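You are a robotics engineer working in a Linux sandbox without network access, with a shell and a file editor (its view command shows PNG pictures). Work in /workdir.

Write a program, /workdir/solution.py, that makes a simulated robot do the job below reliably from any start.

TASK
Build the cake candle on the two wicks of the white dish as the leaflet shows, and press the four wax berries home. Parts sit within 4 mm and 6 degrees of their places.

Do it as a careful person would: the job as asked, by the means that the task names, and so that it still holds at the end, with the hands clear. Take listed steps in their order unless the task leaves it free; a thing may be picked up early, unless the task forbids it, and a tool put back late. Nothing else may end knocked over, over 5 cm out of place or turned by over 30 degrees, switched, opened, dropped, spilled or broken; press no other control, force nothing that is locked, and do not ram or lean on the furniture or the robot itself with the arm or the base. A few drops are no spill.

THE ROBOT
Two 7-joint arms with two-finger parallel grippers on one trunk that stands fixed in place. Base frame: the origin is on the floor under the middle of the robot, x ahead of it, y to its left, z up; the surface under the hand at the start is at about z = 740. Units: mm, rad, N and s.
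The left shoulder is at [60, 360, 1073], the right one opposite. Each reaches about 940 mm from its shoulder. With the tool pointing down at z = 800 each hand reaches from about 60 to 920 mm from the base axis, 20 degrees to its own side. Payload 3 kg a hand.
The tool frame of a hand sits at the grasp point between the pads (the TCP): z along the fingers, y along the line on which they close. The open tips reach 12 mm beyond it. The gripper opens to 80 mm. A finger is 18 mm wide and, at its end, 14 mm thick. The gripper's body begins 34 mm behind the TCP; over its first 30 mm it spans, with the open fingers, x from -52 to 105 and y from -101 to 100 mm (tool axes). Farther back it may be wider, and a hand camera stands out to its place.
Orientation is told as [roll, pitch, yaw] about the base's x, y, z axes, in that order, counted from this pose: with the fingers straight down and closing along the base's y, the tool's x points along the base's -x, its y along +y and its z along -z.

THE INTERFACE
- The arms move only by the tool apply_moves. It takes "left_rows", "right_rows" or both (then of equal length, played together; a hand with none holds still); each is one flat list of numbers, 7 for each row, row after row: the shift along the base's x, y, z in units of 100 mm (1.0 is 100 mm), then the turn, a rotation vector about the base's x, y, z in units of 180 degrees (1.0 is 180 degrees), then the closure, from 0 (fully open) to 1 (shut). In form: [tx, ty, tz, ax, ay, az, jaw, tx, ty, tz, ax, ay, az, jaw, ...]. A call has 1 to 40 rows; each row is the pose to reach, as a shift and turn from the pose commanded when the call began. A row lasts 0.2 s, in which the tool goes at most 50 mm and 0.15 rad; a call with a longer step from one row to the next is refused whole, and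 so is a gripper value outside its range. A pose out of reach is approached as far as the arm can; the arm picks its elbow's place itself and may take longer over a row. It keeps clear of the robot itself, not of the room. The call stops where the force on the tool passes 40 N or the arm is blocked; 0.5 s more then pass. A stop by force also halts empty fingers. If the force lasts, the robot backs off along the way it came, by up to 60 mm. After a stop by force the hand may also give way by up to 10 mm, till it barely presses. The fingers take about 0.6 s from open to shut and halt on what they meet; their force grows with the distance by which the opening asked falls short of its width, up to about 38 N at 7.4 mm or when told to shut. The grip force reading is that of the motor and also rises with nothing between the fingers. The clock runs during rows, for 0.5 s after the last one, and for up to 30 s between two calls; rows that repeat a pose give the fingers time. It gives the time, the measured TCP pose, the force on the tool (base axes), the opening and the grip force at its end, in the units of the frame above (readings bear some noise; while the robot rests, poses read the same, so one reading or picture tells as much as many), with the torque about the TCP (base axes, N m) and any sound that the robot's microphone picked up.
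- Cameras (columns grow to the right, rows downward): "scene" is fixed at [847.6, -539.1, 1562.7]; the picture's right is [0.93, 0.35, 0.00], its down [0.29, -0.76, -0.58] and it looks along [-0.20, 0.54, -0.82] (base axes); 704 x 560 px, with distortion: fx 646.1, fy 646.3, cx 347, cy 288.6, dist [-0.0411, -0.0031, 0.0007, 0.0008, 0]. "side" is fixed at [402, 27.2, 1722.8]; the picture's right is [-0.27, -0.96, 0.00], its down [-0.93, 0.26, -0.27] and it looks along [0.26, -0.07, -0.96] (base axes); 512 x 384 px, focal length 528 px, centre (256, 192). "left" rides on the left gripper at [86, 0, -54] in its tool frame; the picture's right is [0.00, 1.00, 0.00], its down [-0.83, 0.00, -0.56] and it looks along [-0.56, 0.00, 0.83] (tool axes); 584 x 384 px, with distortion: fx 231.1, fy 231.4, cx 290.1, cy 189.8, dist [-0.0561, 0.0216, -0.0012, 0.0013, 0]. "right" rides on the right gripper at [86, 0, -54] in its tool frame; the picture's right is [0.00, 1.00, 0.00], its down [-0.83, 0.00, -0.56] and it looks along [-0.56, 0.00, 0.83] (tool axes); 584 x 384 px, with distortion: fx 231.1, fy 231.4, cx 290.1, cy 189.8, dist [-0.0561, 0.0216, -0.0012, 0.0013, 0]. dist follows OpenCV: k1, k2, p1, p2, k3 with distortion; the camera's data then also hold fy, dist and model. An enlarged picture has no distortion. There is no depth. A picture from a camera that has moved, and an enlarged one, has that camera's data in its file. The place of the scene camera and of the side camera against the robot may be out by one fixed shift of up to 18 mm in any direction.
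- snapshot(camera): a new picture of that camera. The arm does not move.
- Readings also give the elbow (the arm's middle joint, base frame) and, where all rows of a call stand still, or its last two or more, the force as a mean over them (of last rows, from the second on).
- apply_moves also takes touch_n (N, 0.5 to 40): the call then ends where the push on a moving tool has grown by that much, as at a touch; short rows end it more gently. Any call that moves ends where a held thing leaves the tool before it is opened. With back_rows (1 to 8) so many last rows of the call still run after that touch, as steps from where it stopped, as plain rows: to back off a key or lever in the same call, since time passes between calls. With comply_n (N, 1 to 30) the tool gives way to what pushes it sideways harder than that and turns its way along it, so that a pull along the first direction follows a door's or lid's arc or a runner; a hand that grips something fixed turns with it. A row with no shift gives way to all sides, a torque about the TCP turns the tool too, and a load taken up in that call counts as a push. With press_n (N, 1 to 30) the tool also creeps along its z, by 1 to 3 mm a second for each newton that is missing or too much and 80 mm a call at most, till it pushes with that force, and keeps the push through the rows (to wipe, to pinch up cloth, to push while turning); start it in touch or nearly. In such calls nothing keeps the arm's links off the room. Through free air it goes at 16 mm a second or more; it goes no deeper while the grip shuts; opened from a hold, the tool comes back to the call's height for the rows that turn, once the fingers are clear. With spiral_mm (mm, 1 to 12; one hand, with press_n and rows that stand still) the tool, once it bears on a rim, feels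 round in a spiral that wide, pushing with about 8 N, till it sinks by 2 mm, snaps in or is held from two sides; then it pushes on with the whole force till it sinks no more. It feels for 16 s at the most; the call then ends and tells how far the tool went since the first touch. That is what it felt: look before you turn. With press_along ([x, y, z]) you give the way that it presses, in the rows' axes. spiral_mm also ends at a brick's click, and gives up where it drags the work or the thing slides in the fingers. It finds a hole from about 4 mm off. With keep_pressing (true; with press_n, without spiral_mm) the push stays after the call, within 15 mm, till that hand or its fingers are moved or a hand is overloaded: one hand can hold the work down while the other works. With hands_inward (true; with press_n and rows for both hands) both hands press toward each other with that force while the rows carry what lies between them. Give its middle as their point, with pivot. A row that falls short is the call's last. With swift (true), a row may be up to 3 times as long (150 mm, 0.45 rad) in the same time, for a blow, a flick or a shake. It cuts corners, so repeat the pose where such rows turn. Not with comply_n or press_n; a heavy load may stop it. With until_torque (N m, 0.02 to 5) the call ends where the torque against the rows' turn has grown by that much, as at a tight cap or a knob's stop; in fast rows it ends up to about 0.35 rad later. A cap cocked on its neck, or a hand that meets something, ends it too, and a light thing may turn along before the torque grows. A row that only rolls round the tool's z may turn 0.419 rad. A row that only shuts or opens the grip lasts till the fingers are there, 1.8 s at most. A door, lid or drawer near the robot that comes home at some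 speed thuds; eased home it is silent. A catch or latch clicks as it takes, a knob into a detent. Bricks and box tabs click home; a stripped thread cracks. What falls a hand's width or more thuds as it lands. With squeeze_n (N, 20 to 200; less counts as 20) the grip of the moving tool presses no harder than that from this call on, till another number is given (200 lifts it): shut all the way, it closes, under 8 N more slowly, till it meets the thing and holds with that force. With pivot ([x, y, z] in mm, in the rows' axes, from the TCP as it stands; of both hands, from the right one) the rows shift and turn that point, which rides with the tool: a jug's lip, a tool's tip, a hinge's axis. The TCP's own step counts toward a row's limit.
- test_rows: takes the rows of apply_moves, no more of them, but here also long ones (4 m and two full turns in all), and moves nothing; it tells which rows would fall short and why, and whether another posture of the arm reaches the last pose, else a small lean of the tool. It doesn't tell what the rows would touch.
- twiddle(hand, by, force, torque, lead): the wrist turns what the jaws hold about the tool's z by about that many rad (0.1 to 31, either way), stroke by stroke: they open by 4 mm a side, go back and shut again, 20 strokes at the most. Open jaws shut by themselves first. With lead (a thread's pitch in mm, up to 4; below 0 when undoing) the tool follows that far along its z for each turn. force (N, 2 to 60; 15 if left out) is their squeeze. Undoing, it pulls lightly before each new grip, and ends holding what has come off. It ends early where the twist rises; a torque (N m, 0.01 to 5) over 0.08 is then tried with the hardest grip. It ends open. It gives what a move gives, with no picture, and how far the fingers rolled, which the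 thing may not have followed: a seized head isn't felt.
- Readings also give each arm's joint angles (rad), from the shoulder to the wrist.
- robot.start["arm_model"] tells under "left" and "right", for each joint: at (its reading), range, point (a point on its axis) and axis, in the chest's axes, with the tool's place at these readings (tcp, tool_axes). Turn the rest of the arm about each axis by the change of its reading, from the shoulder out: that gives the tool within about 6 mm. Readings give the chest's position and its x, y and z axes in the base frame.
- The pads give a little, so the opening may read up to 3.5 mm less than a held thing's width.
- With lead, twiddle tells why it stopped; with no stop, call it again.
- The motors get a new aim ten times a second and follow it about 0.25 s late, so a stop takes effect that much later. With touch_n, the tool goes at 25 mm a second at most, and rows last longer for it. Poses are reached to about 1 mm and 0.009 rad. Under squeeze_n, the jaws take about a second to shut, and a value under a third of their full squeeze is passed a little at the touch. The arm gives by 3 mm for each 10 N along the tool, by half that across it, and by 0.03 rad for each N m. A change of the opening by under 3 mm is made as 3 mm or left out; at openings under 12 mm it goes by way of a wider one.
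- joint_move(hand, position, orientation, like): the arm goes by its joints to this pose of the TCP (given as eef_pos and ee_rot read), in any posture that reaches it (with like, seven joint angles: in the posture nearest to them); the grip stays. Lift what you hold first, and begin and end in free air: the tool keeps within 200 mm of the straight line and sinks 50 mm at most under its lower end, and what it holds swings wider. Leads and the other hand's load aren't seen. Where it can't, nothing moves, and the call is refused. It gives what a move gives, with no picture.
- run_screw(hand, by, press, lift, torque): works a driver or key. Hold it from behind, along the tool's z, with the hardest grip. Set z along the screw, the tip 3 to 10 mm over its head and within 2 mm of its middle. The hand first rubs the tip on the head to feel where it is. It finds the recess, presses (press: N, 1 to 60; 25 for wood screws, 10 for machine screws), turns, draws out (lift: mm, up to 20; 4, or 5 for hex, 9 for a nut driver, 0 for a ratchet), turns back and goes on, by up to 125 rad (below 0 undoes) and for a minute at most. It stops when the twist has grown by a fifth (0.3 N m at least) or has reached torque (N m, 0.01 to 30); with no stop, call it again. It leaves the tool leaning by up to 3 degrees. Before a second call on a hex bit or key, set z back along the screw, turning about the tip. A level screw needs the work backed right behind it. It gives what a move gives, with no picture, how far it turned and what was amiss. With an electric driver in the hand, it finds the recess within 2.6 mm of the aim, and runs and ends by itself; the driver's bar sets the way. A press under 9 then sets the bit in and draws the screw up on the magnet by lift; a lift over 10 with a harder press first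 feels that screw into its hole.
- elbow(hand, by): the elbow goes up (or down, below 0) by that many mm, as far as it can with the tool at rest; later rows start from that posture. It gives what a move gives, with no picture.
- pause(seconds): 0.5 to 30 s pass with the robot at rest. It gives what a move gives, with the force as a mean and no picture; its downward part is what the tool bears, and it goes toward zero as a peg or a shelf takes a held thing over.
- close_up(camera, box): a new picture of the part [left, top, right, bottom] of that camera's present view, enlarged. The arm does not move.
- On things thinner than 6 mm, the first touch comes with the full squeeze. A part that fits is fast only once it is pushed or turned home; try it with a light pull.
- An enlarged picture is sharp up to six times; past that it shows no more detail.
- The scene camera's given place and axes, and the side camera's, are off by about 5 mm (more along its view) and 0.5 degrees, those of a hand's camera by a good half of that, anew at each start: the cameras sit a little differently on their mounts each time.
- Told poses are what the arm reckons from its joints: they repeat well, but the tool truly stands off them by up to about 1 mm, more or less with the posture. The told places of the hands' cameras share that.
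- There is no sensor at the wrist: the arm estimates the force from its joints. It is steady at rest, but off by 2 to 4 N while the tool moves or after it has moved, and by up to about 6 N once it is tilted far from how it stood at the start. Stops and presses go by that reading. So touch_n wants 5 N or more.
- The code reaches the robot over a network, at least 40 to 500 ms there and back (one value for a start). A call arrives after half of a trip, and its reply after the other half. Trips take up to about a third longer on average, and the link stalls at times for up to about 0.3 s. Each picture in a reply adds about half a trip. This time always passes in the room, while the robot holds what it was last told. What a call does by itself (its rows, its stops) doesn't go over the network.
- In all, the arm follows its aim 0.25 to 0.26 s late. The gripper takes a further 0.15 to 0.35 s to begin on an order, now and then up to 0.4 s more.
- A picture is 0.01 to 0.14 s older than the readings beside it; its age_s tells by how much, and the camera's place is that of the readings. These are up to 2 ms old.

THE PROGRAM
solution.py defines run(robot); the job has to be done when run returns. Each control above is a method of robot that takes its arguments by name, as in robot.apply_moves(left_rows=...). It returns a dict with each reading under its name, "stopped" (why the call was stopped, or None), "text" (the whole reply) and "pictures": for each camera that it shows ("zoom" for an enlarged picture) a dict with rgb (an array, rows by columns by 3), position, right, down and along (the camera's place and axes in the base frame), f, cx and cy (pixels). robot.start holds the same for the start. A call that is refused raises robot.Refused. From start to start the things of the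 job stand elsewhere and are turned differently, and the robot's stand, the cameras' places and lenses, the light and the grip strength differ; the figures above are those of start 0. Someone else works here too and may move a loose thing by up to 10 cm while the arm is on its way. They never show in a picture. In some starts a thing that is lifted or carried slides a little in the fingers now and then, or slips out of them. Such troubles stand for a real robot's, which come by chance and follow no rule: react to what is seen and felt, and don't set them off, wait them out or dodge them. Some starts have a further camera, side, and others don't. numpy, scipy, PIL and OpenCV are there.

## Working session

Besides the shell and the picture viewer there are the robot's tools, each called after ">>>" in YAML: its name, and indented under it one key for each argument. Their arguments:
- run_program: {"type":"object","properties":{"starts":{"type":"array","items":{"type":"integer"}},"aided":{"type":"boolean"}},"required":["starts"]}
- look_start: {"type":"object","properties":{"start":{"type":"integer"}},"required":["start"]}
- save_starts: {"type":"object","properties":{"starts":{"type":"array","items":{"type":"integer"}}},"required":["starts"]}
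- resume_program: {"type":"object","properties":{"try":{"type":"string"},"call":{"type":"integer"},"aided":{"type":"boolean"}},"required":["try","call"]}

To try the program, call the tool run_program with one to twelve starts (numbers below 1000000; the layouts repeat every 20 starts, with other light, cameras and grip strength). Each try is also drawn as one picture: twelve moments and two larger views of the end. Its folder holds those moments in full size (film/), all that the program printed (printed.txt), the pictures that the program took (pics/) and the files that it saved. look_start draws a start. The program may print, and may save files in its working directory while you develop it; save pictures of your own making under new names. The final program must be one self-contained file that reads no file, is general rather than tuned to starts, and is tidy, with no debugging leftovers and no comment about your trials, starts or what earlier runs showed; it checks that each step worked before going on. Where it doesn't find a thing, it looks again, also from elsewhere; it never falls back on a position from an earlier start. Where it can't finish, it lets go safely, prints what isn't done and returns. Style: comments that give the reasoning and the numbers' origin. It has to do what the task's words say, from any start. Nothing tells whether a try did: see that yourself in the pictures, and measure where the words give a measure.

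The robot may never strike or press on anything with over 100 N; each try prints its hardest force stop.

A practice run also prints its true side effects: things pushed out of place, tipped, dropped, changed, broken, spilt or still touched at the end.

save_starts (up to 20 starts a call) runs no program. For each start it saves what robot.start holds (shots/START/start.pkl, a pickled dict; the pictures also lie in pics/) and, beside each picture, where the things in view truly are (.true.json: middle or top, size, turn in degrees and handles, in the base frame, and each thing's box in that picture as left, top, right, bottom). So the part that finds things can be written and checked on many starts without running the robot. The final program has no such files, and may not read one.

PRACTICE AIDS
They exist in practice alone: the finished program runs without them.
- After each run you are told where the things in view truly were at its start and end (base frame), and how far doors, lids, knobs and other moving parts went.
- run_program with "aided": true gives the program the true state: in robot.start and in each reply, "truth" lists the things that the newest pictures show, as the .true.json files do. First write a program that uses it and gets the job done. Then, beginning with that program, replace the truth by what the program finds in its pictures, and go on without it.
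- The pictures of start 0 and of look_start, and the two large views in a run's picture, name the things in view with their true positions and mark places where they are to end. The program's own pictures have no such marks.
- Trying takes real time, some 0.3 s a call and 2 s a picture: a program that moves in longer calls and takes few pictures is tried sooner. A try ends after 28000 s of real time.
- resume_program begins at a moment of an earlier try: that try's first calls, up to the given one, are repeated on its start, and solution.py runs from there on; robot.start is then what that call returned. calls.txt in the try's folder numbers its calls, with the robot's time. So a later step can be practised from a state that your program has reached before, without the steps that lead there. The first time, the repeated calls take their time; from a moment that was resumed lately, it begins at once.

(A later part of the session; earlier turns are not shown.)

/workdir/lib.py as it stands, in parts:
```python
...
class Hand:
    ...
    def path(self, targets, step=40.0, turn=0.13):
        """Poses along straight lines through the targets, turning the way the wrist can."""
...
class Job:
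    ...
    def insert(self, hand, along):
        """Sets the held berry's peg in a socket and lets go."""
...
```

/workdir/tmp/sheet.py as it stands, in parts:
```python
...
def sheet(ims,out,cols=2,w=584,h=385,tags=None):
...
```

>>> run_program:
  starts: [401,402,403,404,405,406,407,408,409,410]

```text
start 401: the program ran to its end; ended at 1109 s after 686 calls; force stops 0; side effects: none; picture: runs/079_start401/film.png
truly, at the start (base frame, mm): wicked cake dish middle [691.0, -62.0, 787.0], turned -86.0 degrees; brown wax sponge middle [783.0, 109.0, 747.0], turned -153.0 degrees; wax cream layer middle [558.0, -184.0, 745.0], turned 162.0 degrees; pink wax sponge middle [504.0, -310.0, 747.0], turned -127.0 degrees; wax cream layer middle [533.0, -52.0, 745.0], turned 136.0 degrees; yellow wax sponge middle [543.0, 92.0, 747.0], turned 36.0 degrees; green wax icing middle [817.0, -283.0, 746.0], turned -61.0 degrees; wax strawberry middle [677.0, -184.0, 750.0], turned 92.0 degrees; wax blackberry middle [860.0, -15.0, 749.0], turned 172.0 degrees; wax blackberry middle [617.0, -117.0, 749.0], turned 67.0 degrees; wax strawberry middle [695.0, -276.0, 750.0], turned -172.0 degrees; red tape gun middle [653.0, 276.0, 769.0], turned 0.0 degrees; berry block middle [790.0, -65.0, 748.0], turned -90.0 degrees; unwicked tin middle [670.0, -458.0, 753.0], turned -90.0 degrees
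truly, at the end (base frame, mm): wicked cake dish middle [692.0, -63.0, 787.0], turned -86.0 degrees; brown wax sponge middle [692.0, -64.0, 756.0], turned 93.0 degrees; wax cream layer middle [692.0, -63.0, 792.0], turned -86.0 degrees; pink wax sponge middle [692.0, -63.0, 780.0], turned -87.0 degrees; wax cream layer middle [692.0, -63.0, 768.0], turned 94.0 degrees; yellow wax sponge middle [692.0, -62.0, 804.0], turned 93.0 degrees; green wax icing middle [692.0, -64.0, 816.0], turned -87.0 degrees; wax strawberry middle [694.0, -112.0, 829.0], turned -133.0 degrees; wax blackberry middle [691.0, -51.0, 827.0], turned -102.0 degrees; wax blackberry middle [692.0, -77.0, 827.0], turned -102.0 degrees; wax strawberry middle [689.0, -16.0, 829.0], turned -117.0 degrees; brown carton back bottom flap middle [536.0, 485.0, 750.0], turned to 0.0 degrees (shut 90.0, open 0.0); brown carton front bottom flap middle [536.0, 615.0, 742.0], turned to 0.0 degrees (shut 90.0, open 0.0); brown carton right bottom flap middle [540.0, 455.0, 744.0], turned to -0.0 degrees (shut 90.0, open 0.0); brown carton left bottom flap middle [540.0, 645.0, 748.0], turned to 0.0 degrees (shut 90.0, open 0.0); brown carton back wall middle [620.0, 485.0, 750.0], turned to 178.0 degrees (shut 90.0, open 0.0)
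truly, parts that move: brown carton back bottom flap turns from 90 (shut) to 0 (open) degrees: 0 at the start, 0 to 0 on the way, 0 at the end; brown carton front bottom flap turns from 90 (shut) to 0 (open) degrees: 0 at the start, 0 to 0 on the way, 0 at the end; brown carton right bottom flap turns from 90 (shut) to 0 (open) degrees: -0 at the start, -0 to -0 on the way, -0 at the end; brown carton left bottom flap turns from 90 (shut) to 0 (open) degrees: 0 at the start, 0 to 0 on the way, 0 at the end; brown carton back wall turns from 90 (shut) to 0 (open) degrees: 178 at the start, 178 to 178 on the way, 178 at the end; brown carton right wall turns from 90 (shut) to 0 (open) degrees: 2 at the start, 2 to 2 on the way, 2 at the end; brown carton right top flap turns from 90 (shut) to 0 (open) degrees: -0 at the start, -0 to -0 on the way, -0 at the end
The cake candle is built and its berries are home.

start 402: the program ran to its end; ended at 1023 s after 657 calls; force stops 0; side effects: none; picture: runs/079_start402/film.png
truly, at the start (base frame, mm): wicked cake dish middle [651.0, 140.0, 787.0], turned -89.0 degrees; brown wax sponge middle [640.0, 327.0, 747.0], turned -171.0 degrees; wax cream layer middle [514.0, 35.0, 745.0], turned -163.0 degrees; pink wax sponge middle [435.0, -98.0, 747.0], turned 56.0 degrees; wax cream layer middle [524.0, 176.0, 745.0], turned -102.0 degrees; yellow wax sponge middle [479.0, 328.0, 747.0], turned -61.0 degrees; green wax icing middle [656.0, -113.0, 746.0], turned 6.0 degrees; wax strawberry middle [438.0, 201.0, 750.0], turned 108.0 degrees; wax blackberry middle [796.0, 76.0, 749.0], turned -13.0 degrees; wax blackberry middle [814.0, 277.0, 749.0], turned -3.0 degrees; wax strawberry middle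 [647.0, 0.0, 750.0], turned -34.0 degrees; red tape gun middle [604.0, 475.0, 769.0], turned 0.0 degrees; unwicked tin middle [620.0, -258.0, 753.0], turned -90.0 degrees; unwicked tin middle [620.0, -350.0, 753.0], turned -90.0 degrees; unwicked tin middle [712.0, -258.0, 753.0], turned -90.0 degrees
truly, at the end (base frame, mm): wicked cake dish middle [651.0, 139.0, 787.0], turned -89.0 degrees; brown wax sponge middle [651.0, 139.0, 756.0], turned -88.0 degrees; wax cream layer middle [652.0, 139.0, 792.0], turned 92.0 degrees; pink wax sponge middle [651.0, 140.0, 780.0], turned 92.0 degrees; wax cream layer middle [651.0, 139.0, 768.0], turned -88.0 degrees; yellow wax sponge middle [651.0, 139.0, 804.0], turned -88.0 degrees; green wax icing middle [651.0, 140.0, 816.0], turned -88.0 degrees; wax strawberry middle [649.0, 188.0, 829.0], turned 46.0 degrees; wax blackberry middle [651.0, 127.0, 827.0], turned 99.0 degrees; wax blackberry middle [650.0, 153.0, 827.0], turned 78.0 degrees; wax strawberry middle [652.0, 92.0, 829.0], turned 56.0 degrees; brown carton right bottom flap middle [490.0, 655.0, 744.0], turned to -0.0 degrees (shut 90.0, open 0.0); brown carton back bottom flap middle [486.0, 685.0, 750.0], turned to 0.0 degrees (shut 90.0, open 0.0); red tape gun middle [604.0, 475.0, 769.0], turned 0.0 degrees; brown carton back wall middle [570.0, 685.0, 750.0], turned to 178.0 degrees (shut 90.0, open 0.0); unwicked tin middle [620.0, -350.0, 753.0], turned -90.0 degrees
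truly, parts that move: brown carton right bottom flap turns from 90 (shut) to 0 (open) degrees: -0 at the start, -0 to -0 on the way, -0 at the end; brown carton back bottom flap turns from 90 (shut) to 0 (open) degrees: 0 at the start, 0 to 0 on the way, 0 at the end; brown carton right wall turns from 90 (shut) to 0 (open) degrees: 2 at the start, 2 to 2 on the way, 2 at the end; brown carton back wall turns from 90 (shut) to 0 (open) degrees: 178 at the start, 178 to 178 on the way, 178 at the end
Starting afresh: the left hand fell short by 1 mm and 0.01 rad (stopped in row 3 (left hand): the held thing left the tool; the commanded pose is now the measured one).
The cake candle is built and its berries are home.

start 403: the program ran to its end; ended at 1031 s after 695 calls; force stops 0; side effects: none; picture: runs/079_start403/film.png
truly, at the start (base frame, mm): wicked cake dish middle [604.0, 75.0, 787.0], turned -92.0 degrees; brown wax sponge middle [690.0, 267.0, 747.0], turned -77.0 degrees; wax cream layer middle [465.0, -36.0, 745.0], turned -3.0 degrees; pink wax sponge middle [445.0, -122.0, 747.0], turned -1.0 degrees; wax cream layer middle [476.0, 171.0, 745.0], turned 132.0 degrees; yellow wax sponge middle [430.0, 303.0, 747.0], turned 1.0 degrees; green wax icing middle [652.0, -76.0, 746.0], turned 172.0 degrees; wax strawberry middle [472.0, 233.0, 750.0], turned 77.0 degrees; wax blackberry middle [506.0, 28.0, 749.0], turned 179.0 degrees; wax blackberry middle [403.0, 39.0, 749.0], turned 131.0 degrees; wax strawberry middle [773.0, 75.0, 750.0], turned -12.0 degrees; unwicked tin middle [662.0, -308.0, 753.0], turned -90.0 degrees; unwicked tin middle [570.0, -308.0, 753.0], turned -90.0 degrees; wick bar middle [767.0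, -288.0, 745.0], turned 0.0 degrees; red tape gun middle [553.0, 426.0, 769.0], turned 0.0 degrees; unwicked tin middle [662.0, -400.0, 753.0], turned -90.0 degrees
truly, at the end (base frame, mm): wicked cake dish middle [604.0, 75.0, 787.0], turned -92.0 degrees; brown wax sponge middle [604.0, 75.0, 756.0], turned -92.0 degrees; wax cream layer middle [604.0, 76.0, 792.0], turned -92.0 degrees; pink wax sponge middle [604.0, 76.0, 780.0], turned 88.0 degrees; wax cream layer middle [604.0, 75.0, 768.0], turned 87.0 degrees; yellow wax sponge middle [605.0, 76.0, 804.0], turned -92.0 degrees; green wax icing middle [604.0, 76.0, 816.0], turned 87.0 degrees; wax strawberry middle [606.0, 124.0, 829.0], turned 43.0 degrees; wax blackberry middle [603.0, 63.0, 827.0], turned -95.0 degrees; wax blackberry middle [604.0, 89.0, 827.0], turned 87.0 degrees; wax strawberry middle [601.0, 28.0, 829.0], turned -138.0 degrees; brown carton back bottom flap middle [436.0, 635.0, 750.0], turned to 0.0 degrees (shut 90.0, open 0.0); brown carton back wall middle [520.0, 635.0, 750.0], turned to 178.0 degrees (shut 90.0, open 0.0); red tape gun middle [553.0, 426.0, 769.0], turned 0.0 degrees; brown carton back top flap middle [604.0, 635.0, 750.0], turned to 0.0 degrees (shut 90.0, open 0.0); unwicked tin middle [570.0, -400.0, 753.0], turned -90.0 degrees
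truly, parts that move: brown carton right bottom flap turns from 90 (shut) to 0 (open) degrees: -0 at the start, -0 to -0 on the way, -0 at the end; brown carton back bottom flap turns from 90 (shut) to 0 (open) degrees: 0 at the start, 0 to 0 on the way, 0 at the end; brown carton right wall turns from 90 (shut) to 0 (open) degrees: 2 at the start, 2 to 2 on the way, 2 at the end; brown carton back wall turns from 90 (shut) to 0 (open) degrees: 178 at the start, 178 to 178 on the way, 178 at the end; brown carton right top flap turns from 90 (shut) to 0 (open) degrees: -0 at the start, -0 to -0 on the way, -0 at the end; brown carton back top flap turns from 90 (shut) to 0 (open) degrees: 0 at the start, 0 to 0 on the way, 0 at the end
Starting afresh: the pink is not where it was.
The cake candle is built and its berries are home.

start 404: the program ran to its end; ended at 899 s after 637 calls; force stops 0; side effects: none; picture: runs/079_start404/film.png
truly, at the start (base frame, mm): wicked cake dish middle [647.0, -22.0, 787.0], turned -91.0 degrees; brown wax sponge middle [771.0, 161.0, 747.0], turned -90.0 degrees; wax cream layer middle [521.0, -148.0, 745.0], turned -8.0 degrees; pink wax sponge middle [544.0, -253.0, 747.0], turned -27.0 degrees; wax cream layer middle [547.0, 174.0, 745.0], turned -85.0 degrees; yellow wax sponge middle [465.0, -7.0, 747.0], turned -63.0 degrees; green wax icing middle [708.0, -201.0, 746.0], turned -177.0 degrees; wax strawberry middle [561.0, 60.0, 750.0], turned 103.0 degrees; wax blackberry middle [634.0, 103.0, 749.0], turned 118.0 degrees; wax blackberry middle [432.0, -126.0, 749.0], turned -75.0 degrees; wax strawberry middle [684.0, -139.0, 750.0], turned 4.0 degrees; red tape gun middle [603.0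, 326.0, 769.0], turned 0.0 degrees; unwicked tin middle [620.0, -408.0, 753.0], turned -90.0 degrees; unwicked tin middle [712.0, -408.0, 753.0], turned -90.0 degrees; unwicked tin middle [620.0, -500.0, 753.0], turned -90.0 degrees
truly, at the end (base frame, mm): wicked cake dish middle [647.0, -22.0, 787.0], turned -91.0 degrees; brown wax sponge middle [648.0, -22.0, 756.0], turned -91.0 degrees; wax cream layer middle [648.0, -22.0, 768.0], turned 89.0 degrees; pink wax sponge middle [647.0, -22.0, 780.0], turned -91.0 degrees; wax cream layer middle [648.0, -23.0, 792.0], turned -91.0 degrees; yellow wax sponge middle [648.0, -22.0, 804.0], turned -90.0 degrees; green wax icing middle [647.0, -22.0, 816.0], turned -90.0 degrees; wax strawberry middle [648.0, -70.0, 829.0], turned -136.0 degrees; wax blackberry middle [647.0, -35.0, 827.0], turned 90.0 degrees; wax blackberry middle [647.0, -9.0, 827.0], turned -90.0 degrees; wax strawberry middle [647.0, 26.0, 829.0], turned -116.0 degrees; brown carton back bottom flap middle [486.0, 535.0, 750.0], turned to 0.0 degrees (shut 90.0, open 0.0); brown carton back wall middle [570.0, 535.0, 750.0], turned to 178.0 degrees (shut 90.0, open 0.0); brown carton left bottom flap middle [490.0, 695.0, 748.0], turned to 0.0 degrees (shut 90.0, open 0.0); unwicked tin middle [620.0, -500.0, 753.0], turned -90.0 degrees; brown carton left wall middle [570.0, 695.0, 748.0], turned to 2.0 degrees (shut 90.0, open 0.0)
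truly, parts that move: brown carton back bottom flap turns from 90 (shut) to 0 (open) degrees: 0 at the start, 0 to 0 on the way, 0 at the end; brown carton right bottom flap turns from 90 (shut) to 0 (open) degrees: -0 at the start, -0 to -0 on the way, -0 at the end; brown carton back wall turns from 90 (shut) to 0 (open) degrees: 178 at the start, 178 to 178 on the way, 178 at the end; brown carton right wall turns from 90 (shut) to 0 (open) degrees: 2 at the start, 2 to 2 on the way, 2 at the end; brown carton front bottom flap turns from 90 (shut) to 0 (open) degrees: 0 at the start, 0 to 0 on the way, 0 at the end; brown carton back top flap turns from 90 (shut) to 0 (open) degrees: 0 at the start, 0 to 0 on the way, 0 at the end; brown carton right top flap turns from 90 (shut) to 0 (open) degrees: -0 at the start, -0 to -0 on the way, -0 at the end; brown carton left bottom flap turns from 90 (shut) to 0 (open) degrees: 0 at the start, 0 to 0 on the way, 0 at the end
The cake candle is built and its berries are home.

start 405: the program ran to its end; ended at 1140 s after 765 calls; force stops 0; side effects: none; picture: runs/079_start405/film.png
truly, at the start (base frame, mm): wicked cake dish middle [637.0, -58.0, 787.0], turned -94.0 degrees; brown wax sponge middle [661.0, 208.0, 747.0], turned 2.0 degrees; wax cream layer middle [510.0, -139.0, 745.0], turned 0.0 degrees; pink wax sponge middle [527.0, -216.0, 747.0], turned -5.0 degrees; wax cream layer middle [506.0, 184.0, 745.0], turned -162.0 degrees; yellow wax sponge middle [468.0, -39.0, 747.0], turned 142.0 degrees; green wax icing middle [782.0, -181.0, 746.0], turned 147.0 degrees; wax strawberry middle [444.0, 82.0, 750.0], turned -33.0 degrees; wax blackberry middle [821.0, 61.0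, 749.0], turned 45.0 degrees; wax blackberry middle [711.0, 130.0, 749.0], turned 136.0 degrees; wax strawberry middle [621.0, 130.0, 750.0], turned 0.0 degrees; red tape gun middle [604.0, 325.0, 769.0], turned 0.0 degrees; brown carton right bottom flap middle [490.0, 505.0, 744.0], turned to -0.0 degrees (shut 90.0, open 0.0); brown carton right wall middle [570.0, 505.0, 744.0], turned to 2.0 degrees (shut 90.0, open 0.0); unwicked tin middle [620.0, -408.0, 753.0], turned -90.0 degrees; brown carton back bottom flap middle [486.0, 535.0, 750.0], turned to 0.0 degrees (shut 90.0, open 0.0)
truly, at the end (base frame, mm): wicked cake dish middle [637.0, -59.0, 787.0], turned -93.0 degrees; brown wax sponge middle [637.0, -60.0, 756.0], turned 87.0 degrees; wax cream layer middle [636.0, -60.0, 768.0], turned 88.0 degrees; pink wax sponge middle [637.0, -59.0, 780.0], turned -93.0 degrees; wax cream layer middle [638.0, -59.0, 792.0], turned -93.0 degrees; yellow wax sponge middle [637.0, -60.0, 804.0], turned -92.0 degrees; green wax icing middle [638.0, -59.0, 816.0], turned 87.0 degrees; wax strawberry middle [640.0, -11.0, 829.0], turned 42.0 degrees; wax blackberry middle [637.0, -72.0, 827.0], turned 70.0 degrees; wax blackberry middle [638.0, -46.0, 827.0], turned 43.0 degrees; wax strawberry middle [635.0, -107.0, 829.0], turned 59.0 degrees; brown carton left bottom flap middle [490.0, 695.0, 748.0], turned to 0.0 degrees (shut 90.0, open 0.0); unwicked tin middle [620.0, -500.0, 753.0], turned -90.0 degrees; unwicked tin middle [620.0, -408.0, 753.0], turned -90.0 degrees; red tape gun middle [604.0, 325.0, 769.0], turned 0.0 degrees; unwicked tin middle [712.0, -500.0, 753.0], turned -90.0 degrees
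truly, parts that move: brown carton right bottom flap turns from 90 (shut) to 0 (open) degrees: -0 at the start, -0 to -0 on the way, -0 at the end; brown carton right wall turns from 90 (shut) to 0 (open) degrees: 2 at the start, 2 to 2 on the way, 2 at the end; brown carton back bottom flap turns from 90 (shut) to 0 (open) degrees: 0 at the start, 0 to 0 on the way, 0 at the end; brown carton back wall turns from 90 (shut) to 0 (open) degrees: 178 at the start, 178 to 178 on the way, 178 at the end; brown carton front bottom flap turns from 90 (shut) to 0 (open) degrees: 0 at the start, 0 to 0 on the way, 0 at the end; brown carton right top flap turns from 90 (shut) to 0 (open) degrees: -0 at the start, -0 to -0 on the way, -0 at the end; brown carton left bottom flap turns from 90 (shut) to 0 (open) degrees: 0 at the start, 0 to 0 on the way, 0 at the end; brown carton back top flap turns from 90 (shut) to 0 (open) degrees: 0 at the start, 0 to 0 on the way, 0 at the end
Starting afresh: the dish is not where it was.
Starting afresh: the right hand fell short by 1 mm and 0.00 rad (stopped in row 3 (right hand): the held thing left the tool; the commanded pose is now the measured one).
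Starting afresh: the blackberry is not where it was.
The cake candle is built and its berries are home.

start 406: the program ran to its end; ended at 1057 s after 701 calls; force stops 0; side effects: none; picture: runs/079_start406/film.png
truly, at the start (base frame, mm): wicked cake dish middle [610.0, 115.0, 787.0], turned -90.0 degrees; brown wax sponge middle [642.0, 257.0, 747.0], turned -2.0 degrees; wax cream layer middle [430.0, -45.0, 745.0], turned 102.0 degrees; pink wax sponge middle [456.0, -165.0, 747.0], turned -165.0 degrees; wax cream layer middle [469.0, 126.0, 745.0], turned -1.0 degrees; yellow wax sponge middle [478.0, 249.0, 747.0], turned -17.0 degrees; green wax icing middle [625.0, -186.0, 746.0], turned -86.0 degrees; wax strawberry middle [762.0, -50.0, 750.0], turned 58.0 degrees; wax blackberry middle [426.0, 64.0, 749.0], turned 128.0 degrees; wax blackberry middle [763.0, -138.0, 749.0], turned 104.0 degrees; wax strawberry middle [542.0, -25.0, 750.0], turned -64.0 degrees; unwicked tin middle [570.0, -358.0, 753.0], turned -90.0 degrees; unwicked tin middle [662.0, -358.0, 753.0], turned -90.0 degrees; wick bar middle [767.0, -338.0, 745.0], turned 0.0 degrees; unwicked tin middle [570.0, -450.0, 753.0], turned -90.0 degrees; unwicked tin middle [662.0, -450.0, 753.0], turned -90.0 degrees
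truly, at the end (base frame, mm): wicked cake dish middle [610.0, 115.0, 787.0], turned -90.0 degrees; brown wax sponge middle [609.0, 114.0, 756.0], turned -90.0 degrees; wax cream layer middle [610.0, 115.0, 792.0], turned 90.0 degrees; pink wax sponge middle [611.0, 115.0, 780.0], turned 90.0 degrees; wax cream layer middle [609.0, 116.0, 768.0], turned 90.0 degrees; yellow wax sponge middle [610.0, 115.0, 804.0], turned -90.0 degrees; green wax icing middle [610.0, 116.0, 816.0], turned -90.0 degrees; wax strawberry middle [610.0, 164.0, 829.0], turned 45.0 degrees; wax blackberry middle [610.0, 103.0, 827.0], turned 91.0 degrees; wax blackberry middle [610.0, 129.0, 827.0], turned -90.0 degrees; wax strawberry middle [610.0, 68.0, 829.0], turned 61.0 degrees; brown carton back bottom flap middle [436.0, 585.0, 750.0], turned to 0.0 degrees (shut 90.0, open 0.0); brown carton back wall middle [520.0, 585.0, 750.0], turned to 178.0 degrees (shut 90.0, open 0.0); unwicked tin middle [570.0, -450.0, 753.0], turned -90.0 degrees; brown carton back top flap middle [604.0, 585.0, 750.0], turned to 0.0 degrees (shut 90.0, open 0.0); red tape gun middle [553.0, 376.0, 769.0], turned 0.0 degrees
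truly, parts that move: brown carton back bottom flap turns from 90 (shut) to 0 (open) degrees: 0 at the start, 0 to 0 on the way, 0 at the end; brown carton right bottom flap turns from 90 (shut) to 0 (open) degrees: -0 at the start, -0 to -0 on the way, -0 at the end; brown carton back wall turns from 90 (shut) to 0 (open) degrees: 178 at the start, 178 to 178 on the way, 178 at the end; brown carton right wall turns from 90 (shut) to 0 (open) degrees: 2 at the start, 2 to 2 on the way, 2 at the end; brown carton right top flap turns from 90 (shut) to 0 (open) degrees: -0 at the start, -0 to -0 on the way, -0 at the end; brown carton back top flap turns from 90 (shut) to 0 (open) degrees: 0 at the start, 0 to 0 on the way, 0 at the end
Starting afresh: the brown is not where it was.
The cake candle is built and its berries are home.

start 407: the program ran to its end; ended at 1370 s after 759 calls; force stops 0; side effects: none; picture: runs/079_start407/film.png
truly, at the start (base frame, mm): wicked cake dish middle [649.0, 135.0, 787.0], turned -85.0 degrees; brown wax sponge middle [748.0, 340.0, 747.0], turned 138.0 degrees; wax cream layer middle [509.0, 87.0, 745.0], turned 4.0 degrees; pink wax sponge middle [487.0, -20.0, 747.0], turned 157.0 degrees; wax cream layer middle [474.0, 309.0, 745.0], turned 60.0 degrees; yellow wax sponge middle [589.0, 316.0, 747.0], turned -78.0 degrees; green wax icing middle [763.0, -22.0, 746.0], turned 147.0 degrees; wax strawberry middle [796.0, 66.0, 750.0], turned -141.0 degrees; wax blackberry middle [465.0, 185.0, 749.0], turned 172.0 degrees; wax blackberry middle [644.0, -54.0, 749.0], turned -107.0 degrees; wax strawberry middle [765.0, 253.0, 750.0], turned -19.0 degrees; red tape gun middle [604.0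, 475.0, 769.0], turned 0.0 degrees; unwicked tin middle [620.0, -350.0, 753.0], turned -90.0 degrees; brown carton right bottom flap middle [490.0, 655.0, 744.0], turned to -0.0 degrees (shut 90.0, open 0.0); brown carton right wall middle [570.0, 655.0, 744.0], turned to 2.0 degrees (shut 90.0, open 0.0); brown carton back bottom flap middle [486.0, 685.0, 750.0], turned to 0.0 degrees (shut 90.0, open 0.0)
truly, at the end (base frame, mm): wicked cake dish middle [648.0, 134.0, 787.0], turned -85.0 degrees; brown wax sponge middle [648.0, 134.0, 756.0], turned 95.0 degrees; wax cream layer middle [648.0, 133.0, 768.0], turned -84.0 degrees; pink wax sponge middle [648.0, 135.0, 780.0], turned -85.0 degrees; wax cream layer middle [648.0, 133.0, 792.0], turned -85.0 degrees; yellow wax sponge middle [648.0, 134.0, 804.0], turned -85.0 degrees; green wax icing middle [648.0, 135.0, 816.0], turned -85.0 degrees; wax strawberry middle [652.0, 87.0, 829.0], turned 50.0 degrees; wax blackberry middle [647.0, 148.0, 827.0], turned 100.0 degrees; wax blackberry middle [649.0, 122.0, 827.0], turned -85.0 degrees; wax strawberry middle [644.0, 183.0, 829.0], turned 65.0 degrees; brown carton right bottom flap middle [490.0, 655.0, 744.0], turned to -0.0 degrees (shut 90.0, open 0.0); brown carton back bottom flap middle [486.0, 685.0, 750.0], turned to 0.0 degrees (shut 90.0, open 0.0); red tape gun middle [604.0, 475.0, 769.0], turned 0.0 degrees; brown carton right wall middle [570.0, 655.0, 744.0], turned to 2.0 degrees (shut 90.0, open 0.0); brown carton back wall middle [570.0, 685.0, 750.0], turned to 178.0 degrees (shut 90.0, open 0.0)
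truly, parts that move: brown carton right bottom flap turns from 90 (shut) to 0 (open) degrees: -0 at the start, -0 to -0 on the way, -0 at the end; brown carton right wall turns from 90 (shut) to 0 (open) degrees: 2 at the start, 2 to 2 on the way, 2 at the end; brown carton back bottom flap turns from 90 (shut) to 0 (open) degrees: 0 at the start, 0 to 0 on the way, 0 at the end; brown carton back wall turns from 90 (shut) to 0 (open) degrees: 178 at the start, 178 to 178 on the way, 178 at the end; brown carton back top flap turns from 90 (shut) to 0 (open) degrees: 0 at the start, 0 to 0 on the way, 0 at the end
Starting afresh: the right hand does not get hold of the green.
The cake candle is built and its berries are home.

start 408: the program ran to its end; ended at 1143 s after 723 calls; force stops 0; side effects: none; picture: runs/079_start408/film.png
truly, at the start (base frame, mm): wicked cake dish middle [589.0, 65.0, 787.0], turned -87.0 degrees; brown wax sponge middle [601.0, 222.0, 747.0], turned 19.0 degrees; wax cream layer middle [447.0, -55.0, 745.0], turned -179.0 degrees; pink wax sponge middle [498.0, -174.0, 747.0], turned -84.0 degrees; wax cream layer middle [436.0, 137.0, 745.0], turned -129.0 degrees; yellow wax sponge middle [431.0, 248.0, 747.0], turned -7.0 degrees; green wax icing middle [673.0, -136.0, 746.0], turned 32.0 degrees; wax strawberry middle [444.0, 87.0, 750.0], turned -74.0 degrees; wax blackberry middle [731.0, -23.0, 749.0], turned -77.0 degrees; wax blackberry middle [704.0, 258.0, 749.0], turned 83.0 degrees; wax strawberry middle [499.0, 36.0, 750.0], turned -27.0 degrees; red tape gun middle [554.0, 375.0, 769.0], turned 0.0 degrees; unwicked tin middle [570.0, -358.0, 753.0], turned -90.0 degrees; unwicked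 tin middle [662.0, -358.0, 753.0], turned -90.0 degrees; berry block middle [690.0, 35.0, 748.0], turned -90.0 degrees; brown carton right wall middle [520.0, 555.0, 744.0], turned to 2.0 degrees (shut 90.0, open 0.0)
truly, at the end (base frame, mm): wicked cake dish middle [590.0, 64.0, 787.0], turned -87.0 degrees; brown wax sponge middle [590.0, 64.0, 756.0], turned -87.0 degrees; wax cream layer middle [590.0, 64.0, 792.0], turned 93.0 degrees; pink wax sponge middle [590.0, 65.0, 780.0], turned -86.0 degrees; wax cream layer middle [590.0, 63.0, 768.0], turned -87.0 degrees; yellow wax sponge middle [590.0, 63.0, 804.0], turned -87.0 degrees; green wax icing middle [590.0, 63.0, 816.0], turned 93.0 degrees; wax strawberry middle [587.0, 111.0, 829.0], turned -42.0 degrees; wax blackberry middle [590.0, 50.0, 827.0], turned -72.0 degrees; wax blackberry middle [589.0, 76.0, 827.0], turned 77.0 degrees; wax strawberry middle [592.0, 15.0, 829.0], turned -132.0 degrees; brown carton back bottom flap middle [436.0, 585.0, 750.0], turned to 0.0 degrees (shut 90.0, open 0.0); brown carton right bottom flap middle [440.0, 555.0, 744.0], turned to -0.0 degrees (shut 90.0, open 0.0); brown carton back wall middle [520.0, 585.0, 750.0], turned to 178.0 degrees (shut 90.0, open 0.0); brown carton right wall middle [520.0, 555.0, 744.0], turned to 2.0 degrees (shut 90.0, open 0.0); unwicked tin middle [570.0, -450.0, 753.0], turned -90.0 degrees
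truly, parts that move: brown carton right wall turns from 90 (shut) to 0 (open) degrees: 2 at the start, 2 to 2 on the way, 2 at the end; brown carton back bottom flap turns from 90 (shut) to 0 (open) degrees: 0 at the start, 0 to 0 on the way, 0 at the end; brown carton right bottom flap turns from 90 (shut) to 0 (open) degrees: -0 at the start, -0 to -0 on the way, -0 at the end; brown carton back wall turns from 90 (shut) to 0 (open) degrees: 178 at the start, 178 to 178 on the way, 178 at the end; brown carton right top flap turns from 90 (shut) to 0 (open) degrees: -0 at the start, -0 to -0 on the way, -0 at the end
The cake candle is built and its berries are home.

start 409: the program ran to its end; ended at 1053 s after 748 calls; force stops 0; side effects: none; picture: runs/079_start409/film.png
truly, at the start (base frame, mm): wicked cake dish middle [528.0, -181.0, 787.0], turned -89.0 degrees; brown wax sponge middle [669.0, 235.0, 747.0], turned 25.0 degrees; wax cream layer middle [508.0, 44.0, 745.0], turned -104.0 degrees; pink wax sponge middle [408.0, -193.0, 747.0], turned 85.0 degrees; wax cream layer middle [502.0, 188.0, 745.0], turned 7.0 degrees; yellow wax sponge middle [506.0, 266.0, 747.0], turned 0.0 degrees; green wax icing middle [638.0, -43.0, 746.0], turned 80.0 degrees; wax strawberry middle [704.0, -159.0, 750.0], turned -1.0 degrees; wax blackberry middle [810.0, 145.0, 749.0], turned -90.0 degrees; wax blackberry middle [802.0, -27.0, 749.0], turned -82.0 degrees; wax strawberry middle [739.0, -82.0, 750.0], turned -91.0 degrees; red tape gun middle [603.0, 376.0, 769.0], turned 0.0 degrees; unwicked tin middle [620.0, -358.0, 753.0], turned -90.0 degrees; unwicked tin middle [712.0, -358.0, 753.0], turned -90.0 degrees;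 unwicked tin middle [620.0, -450.0, 753.0], turned -90.0 degrees; berry block middle [740.0, 35.0, 748.0], turned -90.0 degrees
truly, at the end (base frame, mm): wicked cake dish middle [528.0, -181.0, 787.0], turned -89.0 degrees; brown wax sponge middle [528.0, -181.0, 756.0], turned -89.0 degrees; wax cream layer middle [529.0, -181.0, 768.0], turned -89.0 degrees; pink wax sponge middle [528.0, -181.0, 780.0], turned 92.0 degrees; wax cream layer middle [529.0, -180.0, 792.0], turned 91.0 degrees; yellow wax sponge middle [527.0, -181.0, 804.0], turned 92.0 degrees; green wax icing middle [529.0, -182.0, 816.0], turned 92.0 degrees; wax strawberry middle [530.0, -230.0, 829.0], turned -134.0 degrees; wax blackberry middle [528.0, -169.0, 827.0], turned -74.0 degrees; wax blackberry middle [529.0, -195.0, 827.0], turned -73.0 degrees; wax strawberry middle [527.0, -134.0, 829.0], turned 65.0 degrees; brown carton back bottom flap middle [486.0, 585.0, 750.0], turned to 0.0 degrees (shut 90.0, open 0.0); brown carton right bottom flap middle [490.0, 555.0, 744.0], turned to -0.0 degrees (shut 90.0, open 0.0); brown carton back wall middle [570.0, 585.0, 750.0], turned to 178.0 degrees (shut 90.0, open 0.0); unwicked tin middle [620.0, -450.0, 753.0], turned -90.0 degrees; brown carton left bottom flap middle [490.0, 745.0, 748.0], turned to 0.0 degrees (shut 90.0, open 0.0)
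truly, parts that move: brown carton back bottom flap turns from 90 (shut) to 0 (open) degrees: 0 at the start, 0 to 0 on the way, 0 at the end; brown carton right bottom flap turns from 90 (shut) to 0 (open) degrees: -0 at the start, -0 to -0 on the way, -0 at the end; brown carton back wall turns from 90 (shut) to 0 (open) degrees: 178 at the start, 178 to 178 on the way, 178 at the end; brown carton right wall turns from 90 (shut) to 0 (open) degrees: 2 at the start, 2 to 2 on the way, 2 at the end; brown carton right top flap turns from 90 (shut) to 0 (open) degrees: -0 at the start, -0 to -0 on the way, -0 at the end; brown carton back top flap turns from 90 (shut) to 0 (open) degrees: 0 at the start, 0 to 0 on the way, 0 at the end; brown carton left bottom flap turns from 90 (shut) to 0 (open) degrees: 0 at the start, 0 to 0 on the way, 0 at the end
Starting afresh: the left hand fell short by 223 mm and 0.26 rad (stopped in row 1 (left hand): the held thing left the tool; the commanded pose is now the measured one).
Starting afresh: the left hand fell short by 0 mm and 0.00 rad (stopped in row 3 (left hand): the held thing left the tool; the commanded pose is now the measured one).
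The cake candle is built and its berries are home.

start 410: the program ran to its end; ended at 1200 s after 730 calls; force stops 0; side effects: none; picture: runs/079_start410/film.png
truly, at the start (base frame, mm): wicked cake dish middle [600.0, 48.0, 787.0], turned -89.0 degrees; brown wax sponge middle [653.0, 251.0, 747.0], turned 21.0 degrees; wax cream layer middle [469.0, -6.0, 745.0], turned 167.0 degrees; pink wax sponge middle [453.0, -112.0, 747.0], turned -9.0 degrees; wax cream layer middle [392.0, 258.0, 745.0], turned -87.0 degrees; yellow wax sponge middle [454.0, 107.0, 747.0], turned -42.0 degrees; green wax icing middle [613.0, -148.0, 746.0], turned 112.0 degrees; wax strawberry middle [760.0, 136.0, 750.0], turned 62.0 degrees; wax blackberry middle [471.0, 275.0, 749.0], turned -74.0 degrees; wax blackberry middle [735.0, -101.0, 749.0], turned -159.0 degrees; wax strawberry middle [514.0, 278.0, 750.0], turned -159.0 degrees; unwicked tin middle [570.0, -308.0, 753.0], turned -90.0 degrees; unwicked tin middle [662.0, -308.0, 753.0], turned -90.0 degrees; red tape gun middle [554.0, 425.0, 769.0], turned 0.0 degrees; wick bar middle [767.0, -288.0, 745.0], turned 0.0 degrees; berry block middle [690.0, 85.0, 748.0], turned -90.0 degrees
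truly, at the end (base frame, mm): wicked cake dish middle [599.0, 48.0, 787.0], turned -89.0 degrees; brown wax sponge middle [599.0, 48.0, 756.0], turned -90.0 degrees; wax cream layer middle [598.0, 48.0, 768.0], turned 90.0 degrees; pink wax sponge middle [598.0, 48.0, 780.0], turned 91.0 degrees; wax cream layer middle [598.0, 48.0, 792.0], turned -89.0 degrees; yellow wax sponge middle [599.0, 48.0, 804.0], turned -89.0 degrees; green wax icing middle [599.0, 47.0, 816.0], turned 91.0 degrees; wax strawberry middle [599.0, -1.0, 829.0], turned -135.0 degrees; wax blackberry middle [599.0, 60.0, 827.0], turned -76.0 degrees; wax blackberry middle [599.0, 34.0, 827.0], turned 75.0 degrees; wax strawberry middle [598.0, 95.0, 829.0], turned -144.0 degrees; brown carton back bottom flap middle [436.0, 635.0, 750.0], turned to 0.0 degrees (shut 90.0, open 0.0); brown carton back wall middle [520.0, 635.0, 750.0], turned to 178.0 degrees (shut 90.0, open 0.0); red tape gun middle [554.0, 425.0, 769.0], turned 0.0 degrees; brown carton back top flap middle [604.0, 635.0, 750.0], turned to 0.0 degrees (shut 90.0, open 0.0); unwicked tin middle [570.0, -400.0, 753.0], turned -90.0 degrees
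truly, parts that move: brown carton right bottom flap turns from 90 (shut) to 0 (open) degrees: -0 at the start, -0 to -0 on the way, -0 at the end; brown carton back bottom flap turns from 90 (shut) to 0 (open) degrees: 0 at the start, 0 to 0 on the way, 0 at the end; brown carton right wall turns from 90 (shut) to 0 (open) degrees: 2 at the start, 2 to 2 on the way, 2 at the end; brown carton back wall turns from 90 (shut) to 0 (open) degrees: 178 at the start, 178 to 178 on the way, 178 at the end; brown carton right top flap turns from 90 (shut) to 0 (open) degrees: -0 at the start, -0 to -0 on the way, -0 at the end; brown carton back top flap turns from 90 (shut) to 0 (open) degrees: 0 at the start, 0 to 0 on the way, 0 at the end
Starting afresh: the right hand fell short by 199 mm and 0.01 rad (stopped in row 3 (right hand): the held thing left the tool; the commanded pose is now the measured one).
Starting afresh: the fingers shut to 0 mm on the blackberry.
The cake candle is built and its berries are home.
```

```bash
cd /workdir; cmp solution.py tmp/final_v2.py && echo same; grep -h "passed" runs/0[4-7]*/notes.txt | awk '{print $4}' | sort -n | tr '\n' ' '; echo; grep -l "does not get hold" runs/*/printed.txt; sed -n 225,300p runs/079_start407/calls.txt | awk '{printf "%s:%s:%s ", $1,$2,substr($4,1,5)}'; echo; ls runs/079_start407/pics/*.png | sed 's/.*\///' | sed -n 25,56p | tr '\n' ' '; ls runs/079_start407 runs/079_start407/film
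```

```text
same
stopped stopped stopped the the 49.6 
runs/079_start407/printed.txt
225:435.8:pause 226:437.6:apply 227:439.0:pause 228:440.2:apply 229:441.6:pause 230:443.4:apply 231:443.9:test_ 232:445.1:apply 233:451.2:apply 234:452.5:apply 235:454.3:apply 236:455.0:test_ 237:456.1:apply 238:461.5:apply 239:466.9:apply 240:471.4:apply 241:476.8:apply 242:481.9:apply 243:483.2:apply 244:484.7:pause 245:486.0:apply 246:486.6:test_ 247:488.0:apply 248:493.4:apply 249:496.1:apply 250:498.9:joint 251:502.2:apply 252:502.7:snaps 253:505.2:apply 254:505.7:snaps 255:510.6:apply 256:511.1:snaps 257:515.1:apply 258:515.6:snaps 259:520.2:apply 260:520.6:snaps 261:523.8:apply 262:527.7:apply 263:528.1:snaps 264:530.9:apply 265:531.3:snaps 266:537.0:apply 267:537.5:snaps 268:541.5:apply 269:541.9:snaps 270:546.5:apply 271:546.9:snaps 272:550.3:apply 273:556.4:test_ 274:557.0:test_ 275:558.1:apply 276:563.6:apply 277:564.8:apply 278:565.2:snaps 279:566.9:apply 280:570.8:apply 281:572.0:apply 282:573.1:apply 283:574.2:apply 284:576.0:apply 285:577.4:pause 286:579.0:apply 287:579.4:snaps 288:580.5:test_ 289:582.1:apply 290:587.5:apply 291:592.8:apply 292:595.1:apply 293:595.7:test_ 294:596.8:apply 295:602.2:apply 296:603.5:apply 297:606.5:apply 298:609.8:apply 299:611.0:apply 300:613.6:apply 
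141_left.png 149_left.png 154_left.png 169_left.png 175_left.png 184_right.png 189_right.png 197_right.png 239_left.png 246_left.png 291_left.png 293_left.png 295_left.png 297_left.png 299_left.png 302_right.png 305_right.png 307_right.png 309_right.png 311_right.png 319_right.png 328_right.png 369_right.png 380_right.png 387_right.png 394_zoom.png 396_zoom.png 413_zoom.png 415_zoom.png 433_zoom.png 435_zoom.png 455_zoom.png runs/079_start407:
calls.txt
film
film.png
pics
printed.txt
solution.py

runs/079_start407/film:
00_0s.png
01_42s.png
02_101s.png
03_167s.png
04_235s.png
05_335s.png
06_477s.png
07_661s.png
08_857s.png
09_1055s.png
10_1233s.png
11_1370s.png
```

View /workdir/runs/079_start407/film.png

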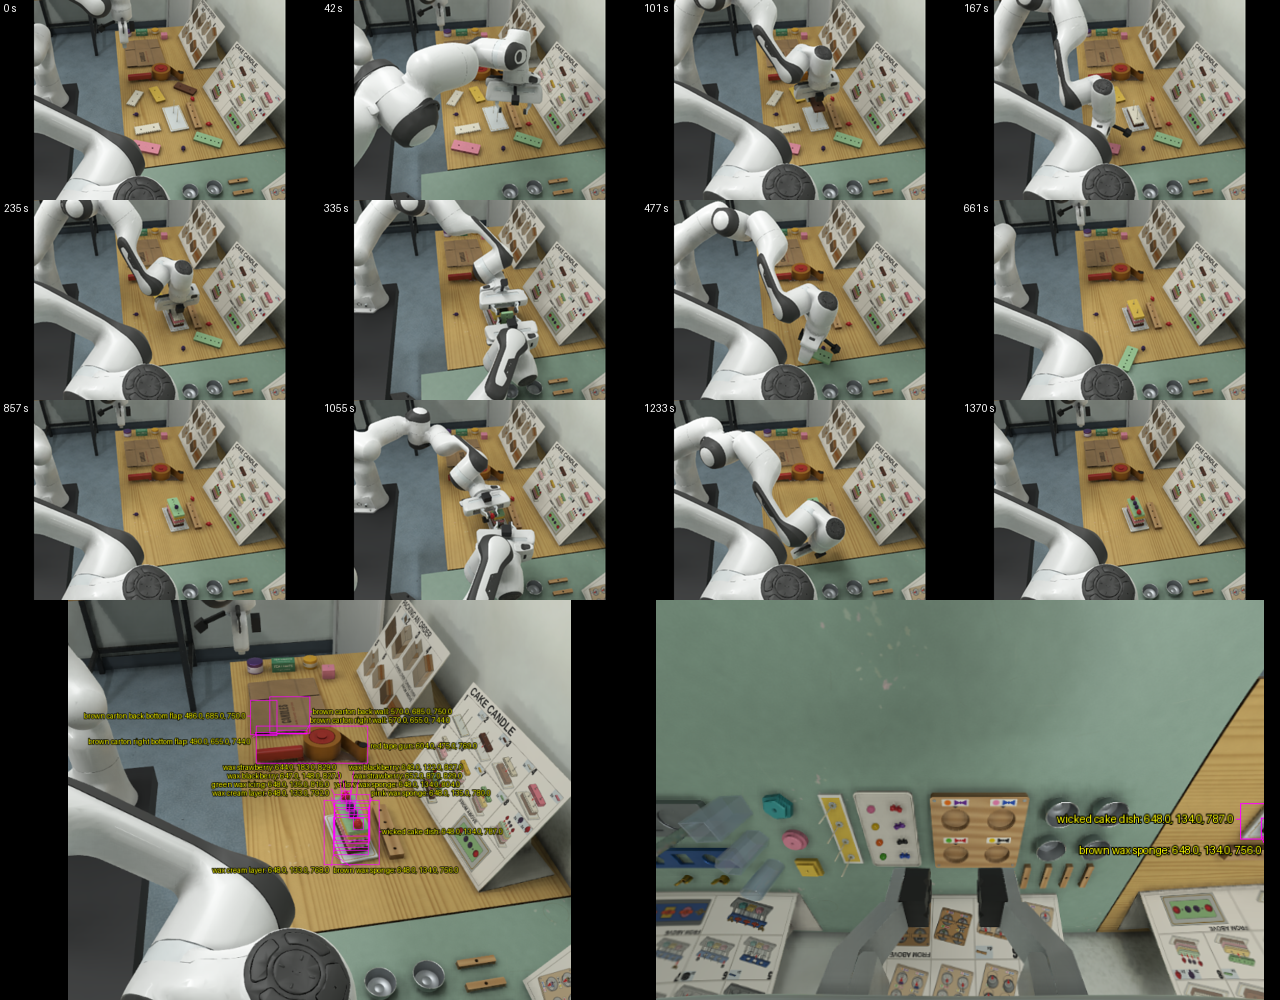

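```bash
cd /workdir; python - <<'E'
import sys; sys.path.insert(0,'tmp'); from sheet import sheet; import cv2
n=['189_right','239_left','319_right','369_right']
sheet([cv2.imread(f'runs/079_start407/pics/{x}.png')[:,:,::-1] for x in n],'tmp/s.png',2,700,460,n)
E
grep -h mouths runs/0[5-7]*/notes.txt | awk '{gsub(/[\[\]]/,""); printf "%.2f\n", ($4+$5)/($6+$7+0.01)}' | sort -n | tr '\n' ' '
```

```text
0.43 0.43 0.44 0.44 0.45 0.45 0.45 0.45 0.45 0.45 0.45 0.45 0.46 0.46 0.46 0.46 0.47 0.47 0.47 0.47 0.47 0.48 0.48 0.48 0.48 0.48 0.48 0.49 0.49 0.49 0.49 0.49 0.49 0.49 0.49 0.49 0.49 0.49 0.49 0.49 0.49 0.49 0.49 0.49 0.50 0.50 0.50 0.50 0.50 0.50 0.50 0.50 0.51 0.51 0.51 0.51 0.52 0.52 0.52 0.53 0.53 0.53 0.53 0.62 1.13 1.63 
```

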